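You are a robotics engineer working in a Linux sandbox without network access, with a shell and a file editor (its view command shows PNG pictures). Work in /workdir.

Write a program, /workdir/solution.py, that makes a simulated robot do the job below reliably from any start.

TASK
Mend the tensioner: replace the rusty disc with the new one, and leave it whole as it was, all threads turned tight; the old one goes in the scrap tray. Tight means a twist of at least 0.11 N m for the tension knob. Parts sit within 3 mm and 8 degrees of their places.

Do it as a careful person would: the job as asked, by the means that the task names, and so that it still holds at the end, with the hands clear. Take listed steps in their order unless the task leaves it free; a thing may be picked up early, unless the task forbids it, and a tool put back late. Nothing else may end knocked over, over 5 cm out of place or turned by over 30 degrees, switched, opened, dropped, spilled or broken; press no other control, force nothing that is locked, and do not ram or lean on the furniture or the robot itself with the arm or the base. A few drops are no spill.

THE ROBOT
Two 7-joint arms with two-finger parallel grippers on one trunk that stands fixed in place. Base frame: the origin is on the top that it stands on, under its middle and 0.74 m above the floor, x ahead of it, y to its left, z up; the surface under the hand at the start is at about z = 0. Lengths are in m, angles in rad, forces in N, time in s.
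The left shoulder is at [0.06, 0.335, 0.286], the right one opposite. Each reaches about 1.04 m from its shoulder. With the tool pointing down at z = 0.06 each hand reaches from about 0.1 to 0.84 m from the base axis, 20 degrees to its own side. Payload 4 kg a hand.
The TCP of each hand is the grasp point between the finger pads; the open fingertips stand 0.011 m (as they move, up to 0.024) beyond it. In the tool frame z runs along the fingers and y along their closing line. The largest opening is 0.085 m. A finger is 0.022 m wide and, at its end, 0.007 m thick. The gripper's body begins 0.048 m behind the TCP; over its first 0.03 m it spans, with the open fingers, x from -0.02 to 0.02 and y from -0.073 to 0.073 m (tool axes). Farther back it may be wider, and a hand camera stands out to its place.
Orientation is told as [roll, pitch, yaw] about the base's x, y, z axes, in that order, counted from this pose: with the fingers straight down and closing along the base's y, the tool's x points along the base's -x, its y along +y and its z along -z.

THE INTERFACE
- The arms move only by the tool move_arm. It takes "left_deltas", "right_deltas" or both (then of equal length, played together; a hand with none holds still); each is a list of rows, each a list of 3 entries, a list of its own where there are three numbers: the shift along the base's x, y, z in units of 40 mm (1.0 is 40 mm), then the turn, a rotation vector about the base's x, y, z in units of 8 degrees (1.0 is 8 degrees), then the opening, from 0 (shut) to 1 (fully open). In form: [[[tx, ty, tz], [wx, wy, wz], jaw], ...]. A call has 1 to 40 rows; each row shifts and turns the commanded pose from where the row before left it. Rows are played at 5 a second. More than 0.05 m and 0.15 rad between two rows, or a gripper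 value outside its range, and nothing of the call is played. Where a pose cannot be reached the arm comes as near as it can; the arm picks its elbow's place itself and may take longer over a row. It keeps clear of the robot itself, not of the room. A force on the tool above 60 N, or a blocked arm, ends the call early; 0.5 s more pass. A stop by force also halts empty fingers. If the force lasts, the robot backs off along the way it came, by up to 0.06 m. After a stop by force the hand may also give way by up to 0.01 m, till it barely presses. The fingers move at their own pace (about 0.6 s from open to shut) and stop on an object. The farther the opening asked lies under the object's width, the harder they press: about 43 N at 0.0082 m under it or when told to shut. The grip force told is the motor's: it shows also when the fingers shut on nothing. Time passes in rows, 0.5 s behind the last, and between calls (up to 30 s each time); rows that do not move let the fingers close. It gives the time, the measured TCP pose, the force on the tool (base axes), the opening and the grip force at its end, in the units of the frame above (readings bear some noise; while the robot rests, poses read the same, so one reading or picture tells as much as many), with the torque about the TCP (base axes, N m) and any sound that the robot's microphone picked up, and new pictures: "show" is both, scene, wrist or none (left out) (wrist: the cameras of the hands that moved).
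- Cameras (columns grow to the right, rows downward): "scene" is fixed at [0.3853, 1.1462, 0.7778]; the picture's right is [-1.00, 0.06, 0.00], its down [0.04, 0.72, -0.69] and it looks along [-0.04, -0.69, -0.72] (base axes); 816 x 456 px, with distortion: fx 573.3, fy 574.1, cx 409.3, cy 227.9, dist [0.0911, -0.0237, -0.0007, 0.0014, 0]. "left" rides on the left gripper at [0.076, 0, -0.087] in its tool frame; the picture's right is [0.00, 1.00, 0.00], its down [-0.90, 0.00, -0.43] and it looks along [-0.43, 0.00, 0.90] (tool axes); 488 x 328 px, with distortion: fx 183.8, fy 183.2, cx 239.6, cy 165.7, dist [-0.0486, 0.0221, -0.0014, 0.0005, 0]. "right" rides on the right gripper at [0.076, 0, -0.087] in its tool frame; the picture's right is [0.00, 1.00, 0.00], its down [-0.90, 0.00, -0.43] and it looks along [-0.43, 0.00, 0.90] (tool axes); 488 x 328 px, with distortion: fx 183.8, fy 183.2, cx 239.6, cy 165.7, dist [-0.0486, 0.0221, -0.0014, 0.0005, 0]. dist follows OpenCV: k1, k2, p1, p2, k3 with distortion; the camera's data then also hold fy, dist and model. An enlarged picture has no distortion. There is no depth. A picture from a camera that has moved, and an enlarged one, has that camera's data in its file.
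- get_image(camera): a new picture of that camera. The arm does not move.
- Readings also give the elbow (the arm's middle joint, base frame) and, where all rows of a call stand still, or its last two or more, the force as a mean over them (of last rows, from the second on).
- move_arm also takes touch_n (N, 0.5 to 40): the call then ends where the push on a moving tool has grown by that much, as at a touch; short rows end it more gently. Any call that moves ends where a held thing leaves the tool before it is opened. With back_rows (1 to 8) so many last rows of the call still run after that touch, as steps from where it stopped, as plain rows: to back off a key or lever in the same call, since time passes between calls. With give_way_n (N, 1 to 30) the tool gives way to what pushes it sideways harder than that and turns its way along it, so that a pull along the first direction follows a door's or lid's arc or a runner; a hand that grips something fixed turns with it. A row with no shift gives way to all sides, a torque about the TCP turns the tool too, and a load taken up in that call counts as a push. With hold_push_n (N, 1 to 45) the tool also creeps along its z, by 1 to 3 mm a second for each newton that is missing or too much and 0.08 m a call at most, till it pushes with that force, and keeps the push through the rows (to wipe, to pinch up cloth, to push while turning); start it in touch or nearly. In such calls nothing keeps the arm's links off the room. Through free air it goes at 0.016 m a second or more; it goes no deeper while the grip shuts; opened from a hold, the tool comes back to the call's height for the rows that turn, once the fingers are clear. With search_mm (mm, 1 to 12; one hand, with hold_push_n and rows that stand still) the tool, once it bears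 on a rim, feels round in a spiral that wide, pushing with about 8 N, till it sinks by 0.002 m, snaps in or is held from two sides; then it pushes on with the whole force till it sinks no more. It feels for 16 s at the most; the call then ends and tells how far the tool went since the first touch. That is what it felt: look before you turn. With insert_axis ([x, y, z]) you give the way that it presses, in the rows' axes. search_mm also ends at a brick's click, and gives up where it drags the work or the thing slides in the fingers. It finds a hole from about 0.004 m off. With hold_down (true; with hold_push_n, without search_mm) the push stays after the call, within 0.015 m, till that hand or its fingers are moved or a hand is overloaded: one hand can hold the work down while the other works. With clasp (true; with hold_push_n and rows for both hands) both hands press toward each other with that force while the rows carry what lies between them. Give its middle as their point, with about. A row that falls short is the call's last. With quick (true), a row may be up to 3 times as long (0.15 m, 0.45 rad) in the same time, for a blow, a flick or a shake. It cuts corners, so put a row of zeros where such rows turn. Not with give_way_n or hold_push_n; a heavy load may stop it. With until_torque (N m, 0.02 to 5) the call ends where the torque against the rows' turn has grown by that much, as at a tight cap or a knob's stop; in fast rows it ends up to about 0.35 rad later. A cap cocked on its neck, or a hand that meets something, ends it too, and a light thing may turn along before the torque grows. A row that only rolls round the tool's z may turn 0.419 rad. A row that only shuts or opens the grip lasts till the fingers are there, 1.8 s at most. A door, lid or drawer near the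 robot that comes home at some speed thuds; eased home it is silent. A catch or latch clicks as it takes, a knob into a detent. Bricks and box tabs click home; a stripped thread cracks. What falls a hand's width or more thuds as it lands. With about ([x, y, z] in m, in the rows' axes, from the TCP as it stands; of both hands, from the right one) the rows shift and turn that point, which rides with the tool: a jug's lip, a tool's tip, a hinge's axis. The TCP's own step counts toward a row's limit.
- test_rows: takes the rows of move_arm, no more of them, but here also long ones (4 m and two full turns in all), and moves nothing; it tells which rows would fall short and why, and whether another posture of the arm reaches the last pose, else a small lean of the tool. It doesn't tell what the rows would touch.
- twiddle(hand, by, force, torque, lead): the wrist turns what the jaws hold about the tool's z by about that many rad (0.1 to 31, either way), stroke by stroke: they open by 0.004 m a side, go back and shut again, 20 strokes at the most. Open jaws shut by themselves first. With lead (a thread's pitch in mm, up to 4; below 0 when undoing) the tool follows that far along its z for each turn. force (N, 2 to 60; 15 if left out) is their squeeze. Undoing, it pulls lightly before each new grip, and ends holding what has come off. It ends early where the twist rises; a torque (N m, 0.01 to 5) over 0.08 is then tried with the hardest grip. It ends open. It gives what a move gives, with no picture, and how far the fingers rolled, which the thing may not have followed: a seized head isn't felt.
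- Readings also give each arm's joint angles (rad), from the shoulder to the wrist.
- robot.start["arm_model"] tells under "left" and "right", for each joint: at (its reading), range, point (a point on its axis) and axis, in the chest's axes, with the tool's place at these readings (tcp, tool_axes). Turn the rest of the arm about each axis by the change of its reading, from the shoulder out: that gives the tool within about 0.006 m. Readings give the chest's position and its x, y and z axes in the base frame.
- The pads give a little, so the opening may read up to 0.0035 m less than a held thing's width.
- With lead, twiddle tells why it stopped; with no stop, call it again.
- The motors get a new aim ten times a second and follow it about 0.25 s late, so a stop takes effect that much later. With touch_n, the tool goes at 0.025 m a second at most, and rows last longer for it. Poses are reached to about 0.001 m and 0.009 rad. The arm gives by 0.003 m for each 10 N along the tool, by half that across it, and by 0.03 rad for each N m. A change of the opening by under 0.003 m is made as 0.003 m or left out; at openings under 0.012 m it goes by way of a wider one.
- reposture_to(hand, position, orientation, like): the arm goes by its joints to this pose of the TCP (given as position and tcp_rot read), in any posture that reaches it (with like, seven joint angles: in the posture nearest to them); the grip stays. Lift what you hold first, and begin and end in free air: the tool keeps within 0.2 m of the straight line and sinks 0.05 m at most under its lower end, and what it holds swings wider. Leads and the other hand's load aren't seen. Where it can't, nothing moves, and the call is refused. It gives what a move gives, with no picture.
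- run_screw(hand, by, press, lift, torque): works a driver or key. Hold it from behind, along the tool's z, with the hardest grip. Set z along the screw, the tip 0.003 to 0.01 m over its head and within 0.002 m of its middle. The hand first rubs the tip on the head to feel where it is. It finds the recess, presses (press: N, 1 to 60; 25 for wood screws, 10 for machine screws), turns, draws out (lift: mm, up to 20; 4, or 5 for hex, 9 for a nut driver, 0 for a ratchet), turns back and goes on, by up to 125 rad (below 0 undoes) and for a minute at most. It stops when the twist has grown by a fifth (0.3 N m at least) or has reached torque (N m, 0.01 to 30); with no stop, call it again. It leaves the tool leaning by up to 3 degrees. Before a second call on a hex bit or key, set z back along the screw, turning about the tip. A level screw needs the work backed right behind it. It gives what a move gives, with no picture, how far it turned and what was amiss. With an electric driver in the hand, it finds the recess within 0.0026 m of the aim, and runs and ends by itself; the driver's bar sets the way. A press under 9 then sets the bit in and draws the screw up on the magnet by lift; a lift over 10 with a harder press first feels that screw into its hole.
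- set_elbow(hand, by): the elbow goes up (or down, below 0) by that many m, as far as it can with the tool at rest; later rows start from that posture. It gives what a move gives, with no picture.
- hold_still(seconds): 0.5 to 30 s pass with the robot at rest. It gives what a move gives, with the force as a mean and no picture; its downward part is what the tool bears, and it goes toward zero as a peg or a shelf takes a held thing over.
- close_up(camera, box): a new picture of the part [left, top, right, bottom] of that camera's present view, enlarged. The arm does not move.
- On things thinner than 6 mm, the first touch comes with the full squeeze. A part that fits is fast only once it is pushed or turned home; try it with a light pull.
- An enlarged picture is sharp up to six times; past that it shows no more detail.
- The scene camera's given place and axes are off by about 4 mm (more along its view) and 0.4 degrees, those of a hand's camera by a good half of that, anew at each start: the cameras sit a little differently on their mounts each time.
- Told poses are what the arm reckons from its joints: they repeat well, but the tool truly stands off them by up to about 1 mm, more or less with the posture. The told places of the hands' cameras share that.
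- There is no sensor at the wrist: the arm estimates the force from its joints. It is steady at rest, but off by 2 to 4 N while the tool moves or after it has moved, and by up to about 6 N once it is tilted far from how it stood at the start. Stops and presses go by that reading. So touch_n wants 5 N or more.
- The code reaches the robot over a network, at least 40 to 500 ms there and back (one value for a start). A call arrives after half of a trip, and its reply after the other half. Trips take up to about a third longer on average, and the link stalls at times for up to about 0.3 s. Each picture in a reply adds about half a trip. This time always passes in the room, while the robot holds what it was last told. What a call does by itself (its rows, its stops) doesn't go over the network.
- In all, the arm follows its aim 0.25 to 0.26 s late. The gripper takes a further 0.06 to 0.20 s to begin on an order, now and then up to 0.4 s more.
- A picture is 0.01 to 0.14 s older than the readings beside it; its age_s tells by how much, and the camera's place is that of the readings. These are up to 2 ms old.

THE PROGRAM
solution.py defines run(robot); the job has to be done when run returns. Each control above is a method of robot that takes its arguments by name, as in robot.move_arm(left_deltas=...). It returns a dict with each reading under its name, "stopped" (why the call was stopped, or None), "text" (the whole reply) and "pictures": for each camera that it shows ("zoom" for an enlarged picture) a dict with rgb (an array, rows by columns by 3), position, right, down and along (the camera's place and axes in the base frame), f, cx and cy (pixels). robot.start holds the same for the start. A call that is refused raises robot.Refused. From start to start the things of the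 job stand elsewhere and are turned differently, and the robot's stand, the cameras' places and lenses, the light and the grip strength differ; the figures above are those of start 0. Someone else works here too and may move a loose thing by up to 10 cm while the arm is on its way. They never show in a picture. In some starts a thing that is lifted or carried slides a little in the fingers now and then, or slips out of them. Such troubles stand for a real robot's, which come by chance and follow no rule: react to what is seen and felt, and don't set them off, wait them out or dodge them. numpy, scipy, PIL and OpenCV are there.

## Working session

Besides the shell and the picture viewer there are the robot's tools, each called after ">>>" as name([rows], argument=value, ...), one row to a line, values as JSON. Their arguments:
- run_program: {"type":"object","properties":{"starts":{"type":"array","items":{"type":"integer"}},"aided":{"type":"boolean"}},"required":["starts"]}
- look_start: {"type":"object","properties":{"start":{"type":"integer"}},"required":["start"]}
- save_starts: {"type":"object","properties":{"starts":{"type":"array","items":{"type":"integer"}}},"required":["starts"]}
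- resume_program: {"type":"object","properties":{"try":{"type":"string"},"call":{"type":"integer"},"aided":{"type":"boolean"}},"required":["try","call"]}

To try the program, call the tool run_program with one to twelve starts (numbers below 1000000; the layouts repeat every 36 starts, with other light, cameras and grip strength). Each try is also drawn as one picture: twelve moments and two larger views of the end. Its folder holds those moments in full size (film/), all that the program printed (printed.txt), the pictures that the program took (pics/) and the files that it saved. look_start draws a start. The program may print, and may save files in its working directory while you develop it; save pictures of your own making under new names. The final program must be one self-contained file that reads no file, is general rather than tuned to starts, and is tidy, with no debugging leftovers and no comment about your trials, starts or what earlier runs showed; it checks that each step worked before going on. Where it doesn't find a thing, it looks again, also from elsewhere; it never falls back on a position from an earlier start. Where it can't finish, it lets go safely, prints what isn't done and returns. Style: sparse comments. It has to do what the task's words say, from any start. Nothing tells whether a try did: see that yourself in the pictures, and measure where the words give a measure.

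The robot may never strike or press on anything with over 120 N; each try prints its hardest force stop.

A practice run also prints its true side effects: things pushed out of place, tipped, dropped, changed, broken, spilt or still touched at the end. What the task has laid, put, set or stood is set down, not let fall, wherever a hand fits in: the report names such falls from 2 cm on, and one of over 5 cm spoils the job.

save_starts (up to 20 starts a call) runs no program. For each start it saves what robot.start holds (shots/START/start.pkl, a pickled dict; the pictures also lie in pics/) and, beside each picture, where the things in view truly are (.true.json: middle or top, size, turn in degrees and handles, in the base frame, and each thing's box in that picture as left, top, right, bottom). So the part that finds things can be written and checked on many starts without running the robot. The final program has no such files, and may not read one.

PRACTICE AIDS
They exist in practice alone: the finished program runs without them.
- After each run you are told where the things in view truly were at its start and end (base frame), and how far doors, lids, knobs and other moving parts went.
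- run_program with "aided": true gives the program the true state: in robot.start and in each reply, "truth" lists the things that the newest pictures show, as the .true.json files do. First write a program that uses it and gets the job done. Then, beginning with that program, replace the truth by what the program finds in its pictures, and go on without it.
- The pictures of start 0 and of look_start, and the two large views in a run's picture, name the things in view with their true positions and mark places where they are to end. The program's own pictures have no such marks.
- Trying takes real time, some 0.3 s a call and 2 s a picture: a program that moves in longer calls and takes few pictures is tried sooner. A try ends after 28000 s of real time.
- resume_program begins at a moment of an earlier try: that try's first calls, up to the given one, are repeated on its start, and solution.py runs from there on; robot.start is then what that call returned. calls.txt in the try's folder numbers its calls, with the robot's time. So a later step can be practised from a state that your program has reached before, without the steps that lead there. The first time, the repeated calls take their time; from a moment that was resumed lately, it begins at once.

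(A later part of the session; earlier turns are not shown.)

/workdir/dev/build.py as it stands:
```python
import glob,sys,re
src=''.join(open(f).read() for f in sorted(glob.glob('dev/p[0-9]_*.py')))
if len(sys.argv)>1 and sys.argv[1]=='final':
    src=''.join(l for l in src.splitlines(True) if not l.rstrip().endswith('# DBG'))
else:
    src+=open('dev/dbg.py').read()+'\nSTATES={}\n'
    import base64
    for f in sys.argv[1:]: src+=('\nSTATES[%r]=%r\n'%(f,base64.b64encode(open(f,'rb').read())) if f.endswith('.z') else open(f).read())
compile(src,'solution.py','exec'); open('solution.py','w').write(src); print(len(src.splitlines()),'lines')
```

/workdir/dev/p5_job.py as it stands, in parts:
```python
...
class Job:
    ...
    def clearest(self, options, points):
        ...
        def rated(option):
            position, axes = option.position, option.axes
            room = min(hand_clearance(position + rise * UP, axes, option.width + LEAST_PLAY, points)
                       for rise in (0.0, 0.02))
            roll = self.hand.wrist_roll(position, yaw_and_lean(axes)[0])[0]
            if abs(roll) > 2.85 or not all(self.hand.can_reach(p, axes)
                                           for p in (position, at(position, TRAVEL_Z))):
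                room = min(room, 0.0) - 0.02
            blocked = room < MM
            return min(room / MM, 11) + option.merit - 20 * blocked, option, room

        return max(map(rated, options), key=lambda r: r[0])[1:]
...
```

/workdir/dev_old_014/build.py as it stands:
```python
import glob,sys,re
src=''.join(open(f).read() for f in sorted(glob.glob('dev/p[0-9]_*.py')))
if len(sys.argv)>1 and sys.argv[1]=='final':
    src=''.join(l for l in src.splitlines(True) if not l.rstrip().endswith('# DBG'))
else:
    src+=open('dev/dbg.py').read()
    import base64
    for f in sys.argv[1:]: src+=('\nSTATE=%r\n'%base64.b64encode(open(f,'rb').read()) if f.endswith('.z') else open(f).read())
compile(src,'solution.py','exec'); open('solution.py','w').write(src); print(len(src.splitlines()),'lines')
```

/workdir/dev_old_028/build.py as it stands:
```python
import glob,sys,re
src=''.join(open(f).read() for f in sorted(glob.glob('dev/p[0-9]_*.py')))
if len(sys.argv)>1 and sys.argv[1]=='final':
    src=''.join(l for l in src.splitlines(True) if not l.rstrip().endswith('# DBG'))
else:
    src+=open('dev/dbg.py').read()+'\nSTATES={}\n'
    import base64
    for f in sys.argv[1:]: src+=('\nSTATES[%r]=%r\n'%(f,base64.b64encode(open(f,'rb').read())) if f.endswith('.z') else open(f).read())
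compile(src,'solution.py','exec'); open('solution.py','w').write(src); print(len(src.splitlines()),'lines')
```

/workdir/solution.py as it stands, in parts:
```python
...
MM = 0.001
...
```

```bash
cd /workdir && for r in 029_start2 030_start10; do echo == $r; grep -E "TROUBLE|grasp|inspect.*(True)|near " runs/$r/dbg.txt | cut -c1-150; done
```

```text
== 029_start2
 385.5 c12 #3 inspect collar [[425.4 553.2  20. ] ax[ 0.22 -0.98  0.  ] s0.41] E[-0.6  0.2  1. ] tilt90 True
 393.9 c18 #5 inspect collar [[425.4 553.1  20. ] ax[ 0.21 -0.98  0.  ] s0.43] E[-0.6  0.1  1. ] tilt90 True
 393.9 c18 grasp collar room -1.42 opening 28 fresh 12
 402.8 c22 #7 near collar [[425.7 553.1  20. ] ax[ 0.21 -0.98  0.  ] s0.59] E[-0.3  0.1  1. ] tilt90
 408.9 c25 TROUBLE taking off the collar the fingers did not get down around it
 422.2 c35 #9 inspect collar [[425.6 553.2  20. ] ax[ 0.21 -0.98  0.  ] s0.42] E[-0.4  0.2  1. ] tilt90 True
 431.1 c41 #11 inspect collar [[425.4 553.4  20. ] ax[ 0.22 -0.98  0.  ] s0.39] E[-0.6  0.4  1. ] tilt90 True
 431.1 c41 grasp collar room -1.27 opening 28 fresh 9
 447.7 c45 #13 near collar [[425.6 552.2  20. ] ax[ 0.22 -0.98  0.  ] s0.54] E[-0.4 -0.8  1. ] tilt90
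 456.0 c49 TROUBLE taking off the collar the fingers did not get down around it
 473.7 c59 #15 inspect collar [[425.4 553.2  20. ] ax[ 0.21 -0.98  0.  ] s0.41] E[-0.6  0.2  1. ] tilt90 True
 482.3 c65 #17 inspect collar [[425.4 553.2  20. ] ax[ 0.21 -0.98  0.  ] s0.42] E[-0.6  0.2  1. ] tilt90 True
 482.3 c65 grasp collar room -3.72 opening 14 fresh 6
 491.3 c69 #19 near collar [[424.6 552.7  20. ] ax[ 0.21 -0.98  0.  ] s0.21] E[-1.4 -0.3  1. ] tilt90
 491.3 c69 TROUBLE taking off the collar it is no longer seen there
 505.2 c79 #21 inspect collar [[425.4 553.2  20. ] ax[ 0.21 -0.98  0.  ] s0.42] E[-0.6  0.2  1. ] tilt90 True
 513.7 c85 #23 inspect collar [[425.4 553.2  20. ] ax[ 0.21 -0.98  0.  ] s0.40] E[-0.6  0.2  1. ] tilt90 True
 513.7 c85 grasp collar room -3.7 opening 14 fresh 3
 524.2 c89 #25 near collar [[426.1 553.2  20. ] ax[ 0.21 -0.98  0.  ] s0.29] E[0.1 0.2 1. ] tilt90
 531.6 c94 #26 near collar [[422.7 552.4  20. ] ax[ 0.21 -0.98  0.  ] s0.49] E[-3.3 -0.6 -0. ] tilt89
 562.1 c111 #28 inspect collar [[401.5 512.6  20. ] ax[0.76 0.65 0.  ] s0.49] E[-0.5  0.6  1. ] tilt90 True
 562.1 c111 grasp collar room 9.3 opening 34 fresh 12
 573.0 c115 #30 near collar [[401.6 511.9  20. ] ax[0.76 0.65 0.  ] s0.56] E[-0.4 -0.1  1. ] tilt90
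 581.1 c120 #31 near collar [[402.  512.4  20. ] ax[0.76 0.65 0.  ] s0.51] E[-0.   0.4  1. ] tilt90
 618.5 c137 #33 inspect collar [[410.7 691.2  13. ] ax[0. 0. 1.] s0.64] E[-0.3  0.2  0. ] tilt0 True
 618.5 c137 grasp collar room 15.1 opening 34 fresh 108
 627.6 c141 #35 near collar [[411.1 690.8  13. ] ax[0. 0. 1.] s0.64] E[ 0.1 -0.2  0. ] tilt0
 634.5 c146 #36 near collar [[411.2 691.1  13. ] ax[0. 0. 1.] s0.56] E[0.2 0.1 0. ] tilt0
== 030_start10
 412.8 c12 #3 inspect rusty disc [[243.4 473.4  26. ] ax[0.87 0.5  0.  ] s0.42] E[-0.6 -0.6  0. ] tilt90 True
 420.7 c18 #5 inspect rusty disc [[243.2 473.8  26. ] ax[0.87 0.5  0.  ] s0.37] E[-0.8 -0.2  0. ] tilt90 True
 420.7 c18 grasp rusty disc room -13.3 opening 40 fresh 12
 434.4 c22 #7 near rusty disc [[243.6 473.9  26. ] ax[0.87 0.5  0.  ] s0.48] E[-0.4 -0.1  0. ] tilt90
 437.8 c25 TROUBLE scrapping the rusty disc the fingers did not get down around it
 449.6 c35 #9 inspect rusty disc [[243.3 473.2  26. ] ax[0.87 0.5  0.  ] s0.41] E[-0.7 -0.8  0. ] tilt90 True
 456.2 c41 #11 inspect rusty disc [[243.4 473.2  26. ] ax[0.87 0.5  0.  ] s0.41] E[-0.6 -0.8  0. ] tilt90 True
 456.2 c41 grasp rusty disc room -23.4 opening 40 fresh 10
 464.8 c44 TROUBLE scrapping the rusty disc a place could not be reached
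 472.3 c53 #14 inspect rusty disc [[243.1 473.9  26. ] ax[0.87 0.5  0.  ] s0.41] E[-0.9 -0.1  0. ] tilt90 True
 479.1 c59 #16 inspect rusty disc [[243.3 473.8  26. ] ax[0.87 0.5  0.  ] s0.43] E[-0.7 -0.2  0. ] tilt90 True
 479.1 c59 grasp rusty disc room -28.9 opening 40 fresh 8
 492.8 c63 #18 near rusty disc [[243.6 474.2  26. ] ax[0.87 0.5  0.  ] s0.39] E[-0.4  0.2  0. ] tilt90
 497.2 c66 TROUBLE scrapping the rusty disc the fingers did not get down around it
 507.1 c76 #20 inspect rusty disc [[243.3 473.8  26. ] ax[0.87 0.5  0.  ] s0.39] E[-0.7 -0.2  0. ] tilt90 True
 513.6 c82 #22 inspect rusty disc [[243.6 473.7  26. ] ax[0.87 0.5  0.  ] s0.42] E[-0.4 -0.3  0. ] tilt90 True
 513.6 c82 grasp rusty disc room -29 opening 40 fresh 7
 526.2 c86 #24 near rusty disc [[243.8 473.9  26. ] ax[0.87 0.5  0.  ] s0.40] E[-0.2 -0.1  0. ] tilt90
 530.5 c89 TROUBLE scrapping the rusty disc the fingers did not get down around it
 541.5 c99 #26 inspect rusty disc [[243.3 473.5  26. ] ax[0.87 0.5  0.  ] s0.43] E[-0.7 -0.5  0. ] tilt90 True
 548.2 c105 #28 inspect rusty disc [[243.4 473.8  26. ] ax[0.87 0.5  0.  ] s0.43] E[-0.6 -0.2  0. ] tilt90 True
 548.2 c105 grasp rusty disc room -20 opening 12 fresh 6
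 559.3 c109 #30 near rusty disc [[243.4 474.1  26. ] ax[0.87 0.5  0.  ] s0.51] E[-0.6  0.1  0. ] tilt90
 565.7 c114 #31 near rusty disc [[243.5 473.7  26. ] ax[0.87 0.5  0.  ] s0.43] E[-0.5 -0.3  0. ] tilt90
 595.7 c131 #33 inspect rusty disc [[265.6 609.9  26. ] ax[0.43 0.9  0.  ] s0.42] E[-0.4 -0.1  0. ] tilt90 True
 595.7 c131 grasp rusty disc room 11 opening 46 fresh 12
 604.7 c135 #35 near rusty disc [[265.5 609.7  26. ] ax[0.43 0.9  0.  ] s0.52] E[-0.5 -0.3  0. ] tilt90
 611.5 c140 #36 near rusty disc [[266.1 610.7  26. ] ax[0.43 0.9  0.  ] s0.36] E[0.1 0.7 0. ] tilt90
 643.2 c157 #38 inspect rusty disc [[256.1 613.7  12. ] ax[0. 0. 1.] s0.55] E[ 0.1 -0.3  0. ] tilt0 True
 643.2 c157 grasp rusty disc room 10.8 opening 46 fresh 108
 651.3 c161 #40 near rusty disc [[256.5 614.3  12. ] ax[0. 0. 1.] s0.51] E[0.5 0.3 0. ] tilt0
 656.5 c166 #41 near rusty disc [[256.6 614.6  12. ] ax[0. 0. 1.] s0.46] E[0.6 0.6 0. ] tilt0
```

```bash
cd /workdir && python3 - <<'E'
def rep(a,b,n=1):
    global s
    assert s.count(a)==n,(a,s.count(a))
    s=s.replace(a,b)
p='dev/p5_job.py'; s=open(p).read()
rep('''                room = min(room, 0.0) - 0.02
            blocked = room < MM
            return min(room / MM, 11) + option.merit - 20 * blocked, option, room
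''','''                room = min(room, 0.0) - 2 * MM
            if room < MM:
                return room / MM + 0.2 * option.merit - 20, option, room
            return min(room / MM, 11) + option.merit, option, room
''')
open(p,'w').write(s)
E
python3 dev/build.py final && python3 - <<'E'
import ast,re,collections
src=open('/workdir/solution.py').read()
t=ast.parse(src)
names=collections.Counter(re.findall(r'[A-Za-z_]\w*',src))
defs=set()
for n in ast.walk(t):
    if isinstance(n,(ast.FunctionDef,ast.ClassDef)): defs.add(n.name)
    if isinstance(n,ast.Name) and isinstance(n.ctx,ast.Store): defs.add(n.id)
    if isinstance(n,ast.Attribute) and isinstance(n.ctx,ast.Store): defs.add(n.attr)
    if isinstance(n,ast.alias): defs.add(n.asname or n.name)
print('once only:',[d for d in defs if names[d]<2])
print('dbg' in src.lower(), max(map(len,src.splitlines())), sum(len(l)>110 for l in src.splitlines()))
print([l.strip() for l in src.splitlines() if '#' in l])
E
sed -n '/^TRAVEL_Z/,/# Finding things/p' solution.py
```

```text
1415 lines
once only: ['run']
False 112 2
['# Heights over the table top, and sizes', '# The arm settles a little off its aim each time, so the readings only trim it.', '# Getting about', '# Finding things', '# Picking up', '# On a leaning part the jaws stay level and the camera on the upper side.', "# A corner of each fingertip goes down to just over the part's lowest point.", '# A grip by the faces only serves to get it out of a tight place.', '# Setting down', '# The thread', '# The steps']
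TRAVEL_Z, OVERVIEW_Z = 0.128, 0.30
JAW_PLAY, LEAST_PLAY, SQUEEZE, LONGEST_SLIDE = 0.012, 0.006, 0.009, 0.015
THREAD_PITCH, THREAD_LENGTH, TIGHT_TORQUE = 1.0, 0.006, 0.28
TOPPLED, PUT_LEAN, PICK_LEANS = np.radians(30), np.radians(65), np.radians([35, 20, 0])


@dataclass
class Approach:
    """A way to hold the hand with its fingertips at a place; merit counts like mm of room."""

    axes: np.ndarray
    tips: np.ndarray
    width: float
    merit: float = 0.0

    @property
    def position(self):
        return self.tips - tip_reach(self.width) * self.axes[:, 2]

    def resembles(self, other):
        return gap(self.tips, other.tips) < 0.01 and np.trace(self.axes.T @ other.axes) > 2.85


def with_sidesteps(options):
    """The approaches, and each again a little off the middle of the pads."""
    return [replace(o, tips=o.tips + aside * MM * o.axes[:, 0], merit=o.merit - 0.8 * abs(aside))
            for o in options for aside in (0, -5, 5)]


def columns(points):
    """Fills the room under each point, down to the board."""
    points = np.reshape(points, (-1, 3))
    return np.vstack([raised(points, BOARD_TOP + s * (points[:, 2] - BOARD_TOP))
                      for s in np.linspace(0.1, 1, 8)])


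def room_around(place, points):
    return float(np.linalg.norm(points[:, :2] - place[:2], axis=1).min())


def hoop(centre, radius, z):
    return np.array([at(centre, z) + radius * heading(a) for a in np.arange(16) * np.pi / 8])


class Job:
    def __init__(self, robot):
        self.robot = robot
        self.hand = Hand(robot)
        self.board = self.plate = self.tray = self.peg = None
        self.knob = self.other_knob = self.post = self.other_post = None
        self.lying = {}
        self.held = self.in_hand = self.grip = None
        self.failed_grips = []

    # Getting about

    @property
    def usual_yaw(self):
        """Across the board, with the camera on the side away from the leaflet."""
        angle = self.board.angle
        if np.cos(angle - self.hand.bearing(self.board.centre)) < 0:
            angle += np.pi
        return wrapped(angle - np.pi / 2)

    def go(self, position=None, axes=None, **options):
        if self.held:
            options.setdefault("step", 0.018)
        done = self.hand.move(position, axes, **options)
        if self.held and self.hand.width < self.grip - 0.6 * SQUEEZE:
            under = self.hand.position + self.hand.axes @ self.in_hand.centre
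            self.lying[self.held] = Pose(at(under, self.floor(under) + self.held.extent(UP)), UP)
            self.let_go()
            raise Trouble("it slipped out of the fingers")
        return done

    def rise(self, z=TRAVEL_Z):
        if self.hand.aim[2] < z - 0.004:
            self.go(at(self.hand.aim, z), step=0.015)

    def travel(self, position, axes, opening=None):
        """Up, then straight to a place at or over the travelling height."""
        self.rise()
        for _ in range(3):
            if self.go(position, axes, opening=opening):
                return
        raise Trouble("a place could not be reached")

    def feel_down(self, z, step, touch_n):
        """Sinks to a height or until a second stop confirms a contact; returns the height."""
        for _ in range(6):
            before = self.hand.position[2]
            if self.go(at(self.hand.aim, z), step=step, touch_n=touch_n):
                break
            if before - self.hand.position[2] < 0.5 * MM:
                break
            step = min(step, 2 * MM)
        return self.hand.position[2]

    def leaflet(self):
        """Points of the nearest slope on which the leaflet may stand behind the board."""
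        forward = heading(self.usual_yaw)
        foot = at(self.board.centre, 0) + (BOARD_SIZE[1] / 2 + 0.015) * forward
        return np.array([foot + s * np.cross(UP, forward) + z * (UP + LEAFLET_SLOPE * forward)
                         for s in np.arange(-0.3, 0.3, 0.015) for z in np.arange(0, 0.27, 0.015)])

    def obstacles(self, without=None):
        parts = [self.plate.edge(count=24)[0], self.plate.grid(0.012).reshape(-1, 3),
                 self.tray.edge(count=20)[0], hoop(self.other_post, 0.016, KNOB_TOP_Z),
                 hoop(self.peg, 0.008, PEG_SHOULDER + 0.01)]
        if without is None or without in self.lying:
            parts += [hoop(self.post, 0.016, SEATS["spring"]), hoop(self.post, 0.007, POST_TIP)]
        parts += [hoop(p.centre, np.hypot(s.radius, s.height / 2 * np.sin(p.tilt)) * MM,
                       p.centre[2] + s.extent(p.axis))
                  for s, p in self.lying.items() if s is not without]
        return np.vstack([columns(np.vstack(parts)), self.leaflet()])

    def clearest(self, options, points):
        """The best of these approaches, and the room that it leaves."""
        def rated(option):
            position, axes = option.position, option.axes
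            room = min(hand_clearance(position + rise * UP, axes, option.width + LEAST_PLAY, points)
                       for rise in (0.0, 0.02))
            roll = self.hand.wrist_roll(position, yaw_and_lean(axes)[0])[0]
            if abs(roll) > 2.85 or not all(self.hand.can_reach(p, axes)
                                           for p in (position, at(position, TRAVEL_Z))):
                room = min(room, 0.0) - 2 * MM
            if room < MM:
                return room / MM + 0.2 * option.merit - 20, option, room
            return min(room / MM, 11) + option.merit, option, room

        return max(map(rated, options), key=lambda r: r[0])[1:]

    def all_round(self, tips, width, axis=UP):
        return [Approach(tool_axes(self.usual_yaw + a, lean_to(axis)), tips, width, -abs(a))
                for a in np.radians(np.arange(-180, 180, 10))]

    # Finding things
```

>>> run_program(starts=[32,33,35,36,37,38,39,40,41,42,43,44])

```text
start 32: the program ran to its end; ended at 826 s after 324 calls; force stops 0; side effects: none; picture: runs/031_start32/film.png
truly, at the start (base frame, m): tensioner plate middle [0.37, 0.503, 0.045], turned -171.0 degrees; disc middle [0.471, 0.666, 0.024], turned -135.0 degrees; pressure collar middle [0.411, 0.501, 0.051], turned -171.0 degrees; disc middle [0.332, 0.489, 0.044], turned -171.0 degrees; pressure collar middle [0.332, 0.489, 0.051], turned -171.0 degrees; tension knob middle [0.411, 0.501, 0.078], turned -171.0 degrees; tension knob middle [0.332, 0.489, 0.078], turned -171.0 degrees; rusty disc middle [0.411, 0.501, 0.044], turned -171.0 degrees; scrap top [0.234, 0.428, 0.013], turned -135.0 degrees; repair board middle [0.379, 0.531, 0.016], turned -135.0 degrees; tensioner leaflet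 middle [0.476, 0.223, 0.133], turned -142.0 degrees; scrap tray middle [0.234, 0.428, 0.02], turned -135.0 degrees
truly, at the end (base frame, m): tensioner plate middle [0.371, 0.503, 0.045], turned -172.0 degrees; disc middle [0.412, 0.5, 0.044], turned 164.0 degrees; pressure collar middle [0.412, 0.501, 0.051], turned -171.0 degrees; disc middle [0.333, 0.489, 0.044], turned -172.0 degrees; pressure collar middle [0.333, 0.489, 0.051], turned -172.0 degrees; tension knob middle [0.412, 0.501, 0.078], turned 148.0 degrees; tension knob middle [0.333, 0.489, 0.078], turned -171.0 degrees; rusty disc middle [0.233, 0.428, 0.016], turned -172.0 degrees; scrap top [0.234, 0.428, 0.013], turned -135.0 degrees; repair board middle [0.379, 0.531, 0.016], turned -135.0 degrees; scrap tray middle [0.234, 0.428, 0.02], turned -135.0 degrees; tensioner leaflet middle [0.476, 0.223, 0.133], turned -142.0 degrees
tightening the knob: it does not go onto the post
Done: the new disc is in, the knob is tight and the rusty disc is in the tray.

start 33: the program ran to its end; ended at 793 s after 295 calls; force stops 0; side effects: none; picture: runs/031_start33/film.png
truly, at the start (base frame, m): tensioner plate middle [0.273, 0.562, 0.045], turned -92.0 degrees; disc middle [0.366, 0.698, 0.024], turned -125.0 degrees; pressure collar middle [0.282, 0.601, 0.051], turned -92.0 degrees; disc middle [0.28, 0.521, 0.044], turned -92.0 degrees; pressure collar middle [0.28, 0.521, 0.051], turned -92.0 degrees; tension spring middle [0.279, 0.521, 0.062], turned -92.0 degrees; tension knob middle [0.282, 0.601, 0.078], turned -92.0 degrees; tension knob middle [0.279, 0.521, 0.078], turned -92.0 degrees; rusty disc middle [0.282, 0.601, 0.044], turned -92.0 degrees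; scrap top [0.174, 0.423, 0.013], turned -125.0 degrees; tensioner leaflet middle [0.357, 0.212, 0.133], turned -136.0 degrees; repair board middle [0.299, 0.549, 0.016], turned -125.0 degrees; scrap tray middle [0.174, 0.423, 0.02], turned -125.0 degrees
truly, at the end (base frame, m): tensioner plate middle [0.274, 0.562, 0.045], turned -93.0 degrees; disc middle [0.284, 0.601, 0.044], turned 175.0 degrees; pressure collar middle [0.284, 0.601, 0.051], turned -93.0 degrees; disc middle [0.28, 0.521, 0.044], turned -93.0 degrees; pressure collar middle [0.28, 0.521, 0.051], turned -93.0 degrees; tension knob middle [0.284, 0.601, 0.078], turned -146.0 degrees; tension knob middle [0.28, 0.521, 0.078], turned -92.0 degrees; rusty disc middle [0.174, 0.421, 0.016], turned -41.0 degrees; scrap top [0.174, 0.423, 0.013], turned -125.0 degrees; repair board middle [0.299, 0.549, 0.016], turned -125.0 degrees; scrap tray middle [0.174, 0.423, 0.02], turned -125.0 degrees; tensioner leaflet middle [0.357, 0.212, 0.133], turned -136.0 degrees
putting on the new disc: it slipped out of the fingers
Done: the new disc is in, the knob is tight and the rusty disc is in the tray.

start 35: the program ran to its end; ended at 870 s after 264 calls; force stops 0; side effects: none; picture: runs/031_start35/film.png
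truly, at the start (base frame, m): tensioner plate middle [0.453, 0.529, 0.045], turned -125.0 degrees; disc middle [0.534, 0.63, 0.024], turned -135.0 degrees; pressure collar middle [0.483, 0.557, 0.051], turned -125.0 degrees; tension spring middle [0.483, 0.557, 0.062], turned -125.0 degrees; disc middle [0.436, 0.492, 0.044], turned -125.0 degrees; pressure collar middle [0.436, 0.492, 0.051], turned -125.0 degrees; tension spring middle [0.436, 0.492, 0.062], turned -125.0 degrees; tension knob middle [0.483, 0.557, 0.078], turned -125.0 degrees; tension knob middle [0.436, 0.492, 0.078], turned -125.0 degrees; rusty disc middle [0.483, 0.557, 0.044], turned -125.0 degrees; scrap top [0.362, 0.383, 0.013], turned -115.0 degrees; tensioner leaflet middle [0.502, 0.206, 0.133], turned -133.0 degrees; repair board middle [0.443, 0.495, 0.016], turned -135.0 degrees; scrap tray middle [0.362, 0.383, 0.02], turned -115.0 degrees
truly, at the end (base frame, m): tensioner plate middle [0.454, 0.529, 0.045], turned -126.0 degrees; disc middle [0.484, 0.557, 0.044], turned 175.0 degrees; pressure collar middle [0.484, 0.556, 0.051], turned -120.0 degrees; tension spring middle [0.484, 0.556, 0.062], turned -114.0 degrees; disc middle [0.437, 0.492, 0.044], turned -126.0 degrees; pressure collar middle [0.437, 0.492, 0.051], turned -126.0 degrees; tension spring middle [0.437, 0.492, 0.062], turned -126.0 degrees; tension knob middle [0.484, 0.556, 0.078], turned -149.0 degrees; tension knob middle [0.437, 0.492, 0.078], turned -126.0 degrees; rusty disc middle [0.36, 0.385, 0.016], turned -125.0 degrees; scrap top [0.362, 0.383, 0.013], turned -115.0 degrees; repair board middle [0.443, 0.495, 0.016], turned -135.0 degrees; scrap tray middle [0.362, 0.383, 0.02], turned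 -115.0 degrees; tensioner leaflet middle [0.502, 0.206, 0.133], turned -133.0 degrees
Done: the new disc is in, the knob is tight and the rusty disc is in the tray.

start 36: the program ran to its end; ended at 820 s after 264 calls; force stops 0; side effects: none; picture: runs/031_start36/film.png
truly, at the start (base frame, m): tensioner plate middle [0.525, 0.556, 0.045], turned -133.0 degrees; disc middle [0.554, 0.726, 0.024], turned -129.0 degrees; pressure collar middle [0.558, 0.58, 0.051], turned -133.0 degrees; tension spring middle [0.558, 0.58, 0.062], turned -133.0 degrees; disc middle [0.504, 0.521, 0.044], turned -133.0 degrees; pressure collar middle [0.504, 0.521, 0.051], turned -133.0 degrees; tension spring middle [0.504, 0.521, 0.062], turned -133.0 degrees; tension knob middle [0.558, 0.58, 0.078], turned -133.0 degrees; tension knob middle [0.504, 0.521, 0.078], turned -133.0 degrees; rusty disc middle [0.558, 0.58, 0.044], turned -133.0 degrees; scrap top [0.342, 0.467, 0.013], turned -129.0 degrees; repair board middle [0.476, 0.583, 0.016], turned -129.0 degrees; scrap tray middle [0.342, 0.467, 0.02], turned -129.0 degrees; tensioner leaflet middle [0.518, 0.215, 0.133], turned -126.0 degrees
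truly, at the end (base frame, m): tensioner plate middle [0.526, 0.555, 0.045], turned -133.0 degrees; disc middle [0.559, 0.579, 0.044], turned -130.0 degrees; pressure collar middle [0.559, 0.579, 0.051], turned -133.0 degrees; tension spring middle [0.559, 0.579, 0.062], turned -133.0 degrees; disc middle [0.504, 0.521, 0.044], turned -133.0 degrees; pressure collar middle [0.504, 0.521, 0.051], turned -133.0 degrees; tension spring middle [0.504, 0.521, 0.062], turned -133.0 degrees; tension knob middle [0.559, 0.579, 0.078], turned -169.0 degrees; tension knob middle [0.504, 0.521, 0.078], turned -133.0 degrees; rusty disc middle [0.337, 0.459, 0.016], turned -134.0 degrees; scrap top [0.342, 0.467, 0.013], turned -129.0 degrees; repair board middle [0.476, 0.583, 0.016], turned -129.0 degrees; scrap tray middle [0.342, 0.467, 0.02], turned -129.0 degrees; tensioner leaflet middle [0.518, 0.215, 0.133], turned -126.0 degrees
Done: the new disc is in, the knob is tight and the rusty disc is in the tray.

start 37: the program ran to its end; ended at 852 s after 287 calls; force stops 0; side effects: none; picture: runs/031_start37/film.png
truly, at the start (base frame, m): tensioner plate middle [0.416, 0.534, 0.045], turned -148.0 degrees; disc middle [0.485, 0.592, 0.026], turned -148.0 degrees; pressure collar middle [0.455, 0.549, 0.051], turned -148.0 degrees; tension spring middle [0.455, 0.549, 0.062], turned -148.0 degrees; disc middle [0.387, 0.506, 0.044], turned -148.0 degrees; pressure collar middle [0.387, 0.506, 0.051], turned -148.0 degrees; tension spring middle [0.387, 0.506, 0.062], turned -148.0 degrees; tension knob middle [0.454, 0.549, 0.078], turned -148.0 degrees; tension knob middle [0.387, 0.506, 0.078], turned -148.0 degrees; rusty disc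 middle [0.455, 0.549, 0.044], turned -148.0 degrees; scrap top [0.263, 0.408, 0.013], turned -144.0 degrees; tensioner leaflet middle [0.451, 0.134, 0.133], turned -133.0 degrees; repair board middle [0.369, 0.478, 0.016], turned -146.0 degrees; scrap tray middle [0.263, 0.408, 0.02], turned -144.0 degrees
truly, at the end (base frame, m): tensioner plate middle [0.417, 0.534, 0.045], turned -148.0 degrees; disc middle [0.455, 0.548, 0.044], turned 123.0 degrees; pressure collar middle [0.456, 0.548, 0.051], turned -148.0 degrees; tension spring middle [0.455, 0.548, 0.062], turned -148.0 degrees; disc middle [0.388, 0.506, 0.044], turned -148.0 degrees; pressure collar middle [0.388, 0.506, 0.051], turned -148.0 degrees; tension spring middle [0.388, 0.506, 0.062], turned -148.0 degrees; tension knob middle [0.455, 0.548, 0.078], turned 162.0 degrees; tension knob middle [0.387, 0.506, 0.078], turned -148.0 degrees; rusty disc middle [0.263, 0.409, 0.016], turned -149.0 degrees; scrap top [0.263, 0.408, 0.013], turned -144.0 degrees; repair board middle [0.369, 0.478, 0.016], turned -146.0 degrees; tensioner leaflet middle [0.451, 0.134, 0.133], turned -133.0 degrees; scrap tray middle [0.263, 0.408, 0.02], turned -144.0 degrees
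tightening the knob: it is no longer seen there
Done: the new disc is in, the knob is tight and the rusty disc is in the tray.

start 38: the program ran to its end; ended at 765 s after 266 calls; force stops 0; side effects: none; picture: runs/031_start38/film.png
truly, at the start (base frame, m): tensioner plate middle [0.35, 0.586, 0.045], turned -131.0 degrees; disc middle [0.478, 0.681, 0.024], turned -141.0 degrees; pressure collar middle [0.383, 0.611, 0.051], turned -131.0 degrees; tension spring middle [0.383, 0.611, 0.062], turned -131.0 degrees; disc middle [0.33, 0.551, 0.044], turned -131.0 degrees; pressure collar middle [0.33, 0.551, 0.051], turned -131.0 degrees; tension spring middle [0.33, 0.551, 0.062], turned -131.0 degrees; tension knob middle [0.383, 0.611, 0.078], turned -131.0 degrees; tension knob middle [0.33, 0.551, 0.078], turned -131.0 degrees; rusty disc middle [0.383, 0.611, 0.044], turned -131.0 degrees; scrap top [0.218, 0.47, 0.013], turned -141.0 degrees; repair board middle [0.373, 0.557, 0.016], turned -141.0 degrees; tensioner leaflet middle [0.486, 0.289, 0.133], turned -138.0 degrees; scrap tray middle [0.218, 0.47, 0.02], turned -141.0 degrees
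truly, at the end (base frame, m): tensioner plate middle [0.352, 0.586, 0.045], turned -132.0 degrees; disc middle [0.385, 0.61, 0.044], turned -130.0 degrees; pressure collar middle [0.385, 0.611, 0.051], turned -131.0 degrees; tension spring middle [0.385, 0.611, 0.062], turned -132.0 degrees; disc middle [0.331, 0.551, 0.044], turned -132.0 degrees; pressure collar middle [0.331, 0.551, 0.051], turned -132.0 degrees; tension spring middle [0.331, 0.551, 0.062], turned -132.0 degrees; tension knob middle [0.385, 0.61, 0.078], turned 158.0 degrees; tension knob middle [0.331, 0.551, 0.078], turned -132.0 degrees; rusty disc middle [0.215, 0.472, 0.016], turned -130.0 degrees; scrap top [0.218, 0.47, 0.013], turned -141.0 degrees; repair board middle [0.373, 0.557, 0.016], turned -141.0 degrees; scrap tray middle [0.218, 0.47, 0.02], turned -141.0 degrees; tensioner leaflet middle [0.486, 0.289, 0.133], turned -138.0 degrees
Done: the new disc is in, the knob is tight and the rusty disc is in the tray.

start 39: the simulator could not run this start; take another

start 40: the program ran to its end; ended at 831 s after 265 calls; force stops 0; side effects: none; picture: runs/031_start40/film.png
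truly, at the start (base frame, m): tensioner plate middle [0.386, 0.608, 0.045], turned -115.0 degrees; disc middle [0.475, 0.732, 0.024], turned -126.0 degrees; pressure collar middle [0.411, 0.641, 0.051], turned -115.0 degrees; disc middle [0.377, 0.569, 0.044], turned -115.0 degrees; pressure collar middle [0.377, 0.569, 0.051], turned -115.0 degrees; tension knob middle [0.411, 0.641, 0.078], turned -115.0 degrees; tension knob middle [0.377, 0.569, 0.078], turned -115.0 degrees; rusty disc middle [0.411, 0.641, 0.044], turned -115.0 degrees; scrap top [0.277, 0.462, 0.013], turned -126.0 degrees; repair board middle [0.404, 0.585, 0.016], turned -126.0 degrees; tensioner leaflet middle [0.477, 0.243, 0.133], turned -136.0 degrees; scrap tray middle [0.277, 0.462, 0.02], turned -126.0 degrees
truly, at the end (base frame, m): tensioner plate middle [0.387, 0.608, 0.045], turned -117.0 degrees; disc middle [0.412, 0.641, 0.044], turned -117.0 degrees; pressure collar middle [0.413, 0.64, 0.051], turned -114.0 degrees; disc middle [0.376, 0.569, 0.044], turned -117.0 degrees; pressure collar middle [0.376, 0.569, 0.051], turned -117.0 degrees; tension knob middle [0.412, 0.64, 0.078], turned -150.0 degrees; tension knob middle [0.376, 0.569, 0.078], turned -116.0 degrees; rusty disc middle [0.273, 0.454, 0.016], turned -115.0 degrees; scrap top [0.277, 0.462, 0.013], turned -126.0 degrees; repair board middle [0.404, 0.585, 0.016], turned -126.0 degrees; scrap tray middle [0.277, 0.462, 0.02], turned -126.0 degrees; tensioner leaflet middle [0.477, 0.243, 0.133], turned -136.0 degrees
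Done: the new disc is in, the knob is tight and the rusty disc is in the tray.

start 41: the program ran to its end; ended at 821 s after 263 calls; force stops 0; side effects: none; picture: runs/031_start41/film.png
truly, at the start (base frame, m): tensioner plate middle [0.316, 0.569, 0.045], turned -130.0 degrees; disc middle [0.435, 0.671, 0.024], turned -136.0 degrees; pressure collar middle [0.348, 0.595, 0.051], turned -130.0 degrees; tension spring middle [0.348, 0.595, 0.062], turned -130.0 degrees; disc middle [0.297, 0.533, 0.044], turned -130.0 degrees; pressure collar middle [0.297, 0.533, 0.051], turned -130.0 degrees; tension spring middle [0.297, 0.533, 0.062], turned -130.0 degrees; tension knob middle [0.348, 0.595, 0.078], turned -130.0 degrees; tension knob middle [0.297, 0.533, 0.078], turned -130.0 degrees; rusty disc middle [0.348, 0.595, 0.044], turned -130.0 degrees; scrap top [0.194, 0.438, 0.013], turned -136.0 degrees; tensioner leaflet middle [0.412, 0.255, 0.133], turned -134.0 degrees; repair board middle [0.34, 0.538, 0.016], turned -136.0 degrees; scrap tray middle [0.194, 0.438, 0.02], turned -136.0 degrees
truly, at the end (base frame, m): tensioner plate middle [0.318, 0.569, 0.045], turned -130.0 degrees; disc middle [0.35, 0.594, 0.044], turned -136.0 degrees; pressure collar middle [0.349, 0.594, 0.051], turned -129.0 degrees; tension spring middle [0.348, 0.595, 0.062], turned -139.0 degrees; disc middle [0.298, 0.533, 0.044], turned -130.0 degrees; pressure collar middle [0.298, 0.533, 0.051], turned -130.0 degrees; tension spring middle [0.298, 0.533, 0.062], turned -130.0 degrees; tension knob middle [0.35, 0.594, 0.078], turned -156.0 degrees; tension knob middle [0.298, 0.533, 0.078], turned -130.0 degrees; rusty disc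 middle [0.191, 0.435, 0.016], turned -128.0 degrees; scrap top [0.194, 0.438, 0.013], turned -136.0 degrees; repair board middle [0.34, 0.538, 0.016], turned -136.0 degrees; tensioner leaflet middle [0.412, 0.255, 0.133], turned -134.0 degrees; scrap tray middle [0.194, 0.438, 0.02], turned -136.0 degrees
Done: the new disc is in, the knob is tight and the rusty disc is in the tray.

start 42: the program ran to its end; ended at 808 s after 290 calls; force stops 0; side effects: none; picture: runs/031_start42/film.png
truly, at the start (base frame, m): tensioner plate middle [0.404, 0.446, 0.045], turned -157.0 degrees; disc middle [0.508, 0.603, 0.024], turned -137.0 degrees; pressure collar middle [0.443, 0.454, 0.051], turned -157.0 degrees; tension spring middle [0.443, 0.454, 0.062], turned -157.0 degrees; disc middle [0.37, 0.423, 0.044], turned -157.0 degrees; pressure collar middle [0.37, 0.423, 0.051], turned -157.0 degrees; tension spring middle [0.37, 0.423, 0.062], turned -157.0 degrees; tension knob middle [0.443, 0.454, 0.078], turned -157.0 degrees; tension knob middle [0.37, 0.423, 0.078], turned -157.0 degrees; rusty disc middle [0.443, 0.454, 0.044], turned -157.0 degrees; scrap top [0.261, 0.376, 0.013], turned -137.0 degrees; repair board middle [0.41, 0.472, 0.016], turned -137.0 degrees; tensioner leaflet middle [0.508, 0.191, 0.133], turned -136.0 degrees; scrap tray middle [0.261, 0.376, 0.02], turned -137.0 degrees
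truly, at the end (base frame, m): tensioner plate middle [0.404, 0.445, 0.045], turned -157.0 degrees; disc middle [0.445, 0.453, 0.044], turned -137.0 degrees; pressure collar middle [0.445, 0.452, 0.051], turned -156.0 degrees; tension spring middle [0.445, 0.453, 0.062], turned -157.0 degrees; disc middle [0.371, 0.422, 0.044], turned -157.0 degrees; pressure collar middle [0.371, 0.422, 0.051], turned -157.0 degrees; tension spring middle [0.371, 0.422, 0.062], turned -157.0 degrees; tension knob middle [0.444, 0.453, 0.078], turned 130.0 degrees; tension knob middle [0.371, 0.422, 0.078], turned -157.0 degrees; rusty disc middle [0.261, 0.378, 0.016], turned -154.0 degrees; scrap top [0.261, 0.376, 0.013], turned -137.0 degrees; repair board middle [0.41, 0.472, 0.016], turned -137.0 degrees; tensioner leaflet middle [0.508, 0.191, 0.133], turned -136.0 degrees; scrap tray middle [0.261, 0.376, 0.02], turned -137.0 degrees
tightening the knob: it is no longer seen there
Done: the new disc is in, the knob is tight and the rusty disc is in the tray.

start 43: the program ran to its end; ended at 865 s after 309 calls; force stops 0; side effects: none; picture: runs/031_start43/film.png
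truly, at the start (base frame, m): tensioner plate middle [0.371, 0.592, 0.045], turned -86.0 degrees; disc middle [0.422, 0.705, 0.024], turned -130.0 degrees; pressure collar middle [0.376, 0.632, 0.051], turned -86.0 degrees; tension spring middle [0.376, 0.632, 0.062], turned -86.0 degrees; disc middle [0.382, 0.552, 0.044], turned -86.0 degrees; pressure collar middle [0.382, 0.552, 0.051], turned -86.0 degrees; tension spring middle [0.382, 0.552, 0.062], turned -86.0 degrees; tension knob middle [0.376, 0.632, 0.078], turned -86.0 degrees; tension knob middle [0.382, 0.552, 0.078], turned -86.0 degrees; rusty disc middle [0.376, 0.632, 0.044], turned -86.0 degrees; scrap top [0.209, 0.447, 0.013], turned -130.0 degrees; tensioner leaflet middle [0.443, 0.282, 0.133], turned -137.0 degrees; repair board middle [0.343, 0.563, 0.016], turned -130.0 degrees; scrap tray middle [0.209, 0.447, 0.02], turned -130.0 degrees
truly, at the end (base frame, m): tensioner plate middle [0.372, 0.592, 0.045], turned -87.0 degrees; disc middle [0.378, 0.632, 0.044], turned -91.0 degrees; pressure collar middle [0.378, 0.632, 0.051], turned -21.0 degrees; tension spring middle [0.378, 0.632, 0.062], turned -86.0 degrees; disc middle [0.382, 0.552, 0.044], turned -87.0 degrees; pressure collar middle [0.382, 0.552, 0.051], turned -87.0 degrees; tension spring middle [0.382, 0.552, 0.062], turned -87.0 degrees; tension knob middle [0.378, 0.632, 0.078], turned -105.0 degrees; tension knob middle [0.382, 0.552, 0.078], turned -87.0 degrees; rusty disc middle [0.204, 0.438, 0.016], turned -84.0 degrees; scrap top [0.209, 0.447, 0.013], turned -130.0 degrees; repair board middle [0.343, 0.563, 0.016], turned -130.0 degrees; scrap tray middle [0.209, 0.447, 0.02], turned -130.0 degrees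; tensioner leaflet middle [0.443, 0.282, 0.133], turned -137.0 degrees
putting on the new disc: it slipped out of the fingers
putting on the collar: it is no longer seen there
Done: the new disc is in, the knob is tight and the rusty disc is in the tray.

start 44: the program ran to its end; ended at 793 s after 262 calls; force stops 0; side effects: none; picture: runs/031_start44/film.png
truly, at the start (base frame, m): tensioner plate middle [0.498, 0.537, 0.045], turned -126.0 degrees; disc middle [0.468, 0.623, 0.024], turned -131.0 degrees; pressure collar middle [0.528, 0.565, 0.051], turned -126.0 degrees; tension spring middle [0.528, 0.565, 0.062], turned -126.0 degrees; disc middle [0.481, 0.5, 0.044], turned -126.0 degrees; pressure collar middle [0.481, 0.5, 0.051], turned -126.0 degrees; tension spring middle [0.481, 0.5, 0.062], turned -126.0 degrees; tension knob middle [0.528, 0.565, 0.078], turned -126.0 degrees; tension knob middle [0.481, 0.5, 0.078], turned -126.0 degrees; rusty disc middle [0.528, 0.565, 0.044], turned -126.0 degrees; scrap top [0.352, 0.394, 0.013], turned 34.0 degrees; repair board middle [0.385, 0.483, 0.016], turned -131.0 degrees; tensioner leaflet middle [0.48, 0.162, 0.133], turned -123.0 degrees; scrap tray middle [0.352, 0.394, 0.02], turned 34.0 degrees
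truly, at the end (base frame, m): tensioner plate middle [0.499, 0.536, 0.045], turned -127.0 degrees; disc middle [0.53, 0.564, 0.044], turned -152.0 degrees; pressure collar middle [0.53, 0.564, 0.051], turned -126.0 degrees; tension spring middle [0.531, 0.563, 0.062], turned -126.0 degrees; disc middle [0.482, 0.499, 0.044], turned -127.0 degrees; pressure collar middle [0.482, 0.499, 0.051], turned -127.0 degrees; tension spring middle [0.482, 0.499, 0.062], turned -127.0 degrees; tension knob middle [0.53, 0.564, 0.078], turned -151.0 degrees; tension knob middle [0.482, 0.499, 0.078], turned -127.0 degrees; rusty disc middle [0.351, 0.397, 0.016], turned -125.0 degrees; scrap top [0.352, 0.394, 0.013], turned 34.0 degrees; repair board middle [0.385, 0.483, 0.016], turned -131.0 degrees; scrap tray middle [0.352, 0.394, 0.02], turned 34.0 degrees; tensioner leaflet middle [0.48, 0.162, 0.133], turned -123.0 degrees
Done: the new disc is in, the knob is tight and the rusty disc is in the tray.
```

```bash
cd /workdir && cp solution.py /tmp/sol_031.py && cp -r dev dev_old_031 && ls runs/031_start33 runs/031_start33/film | head -30; cat > /tmp/a.py <<'E'
import glob,numpy as np,cv2
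from PIL import Image
rows=[]
for s in (32,33,37,40,42,43):
    fs=sorted(glob.glob(f'runs/031_start{s}/pics/*_zoom.png'),key=lambda p:int(p.split('/')[-1].split('_')[0]))
    print(s,len(fs))
E
python3 /tmp/a.py; grep -n twiddle runs/031_start33/calls.txt; cat runs/031_start33/printed.txt
```

```text
runs/031_start33:
calls.txt
film
film.png
pics
printed.txt
solution.py

runs/031_start33/film:
00_0s.png
01_11s.png
02_29s.png
03_180s.png
04_278s.png
05_310s.png
06_367s.png
07_415s.png
08_486s.png
09_541s.png
10_719s.png
11_793s.png
32 62
33 60
37 60
40 52
42 60
43 64
30:30 110.1 s twiddle
31:31 180.1 s twiddle
32:32 248.3 s twiddle
287:287 659.0 s twiddle
288:288 718.5 s twiddle
289:289 772.0 s twiddle
290:290 783.6 s twiddle
putting on the new disc: it slipped out of the fingers
Done: the new disc is in, the knob is tight and the rusty disc is in the tray.
```

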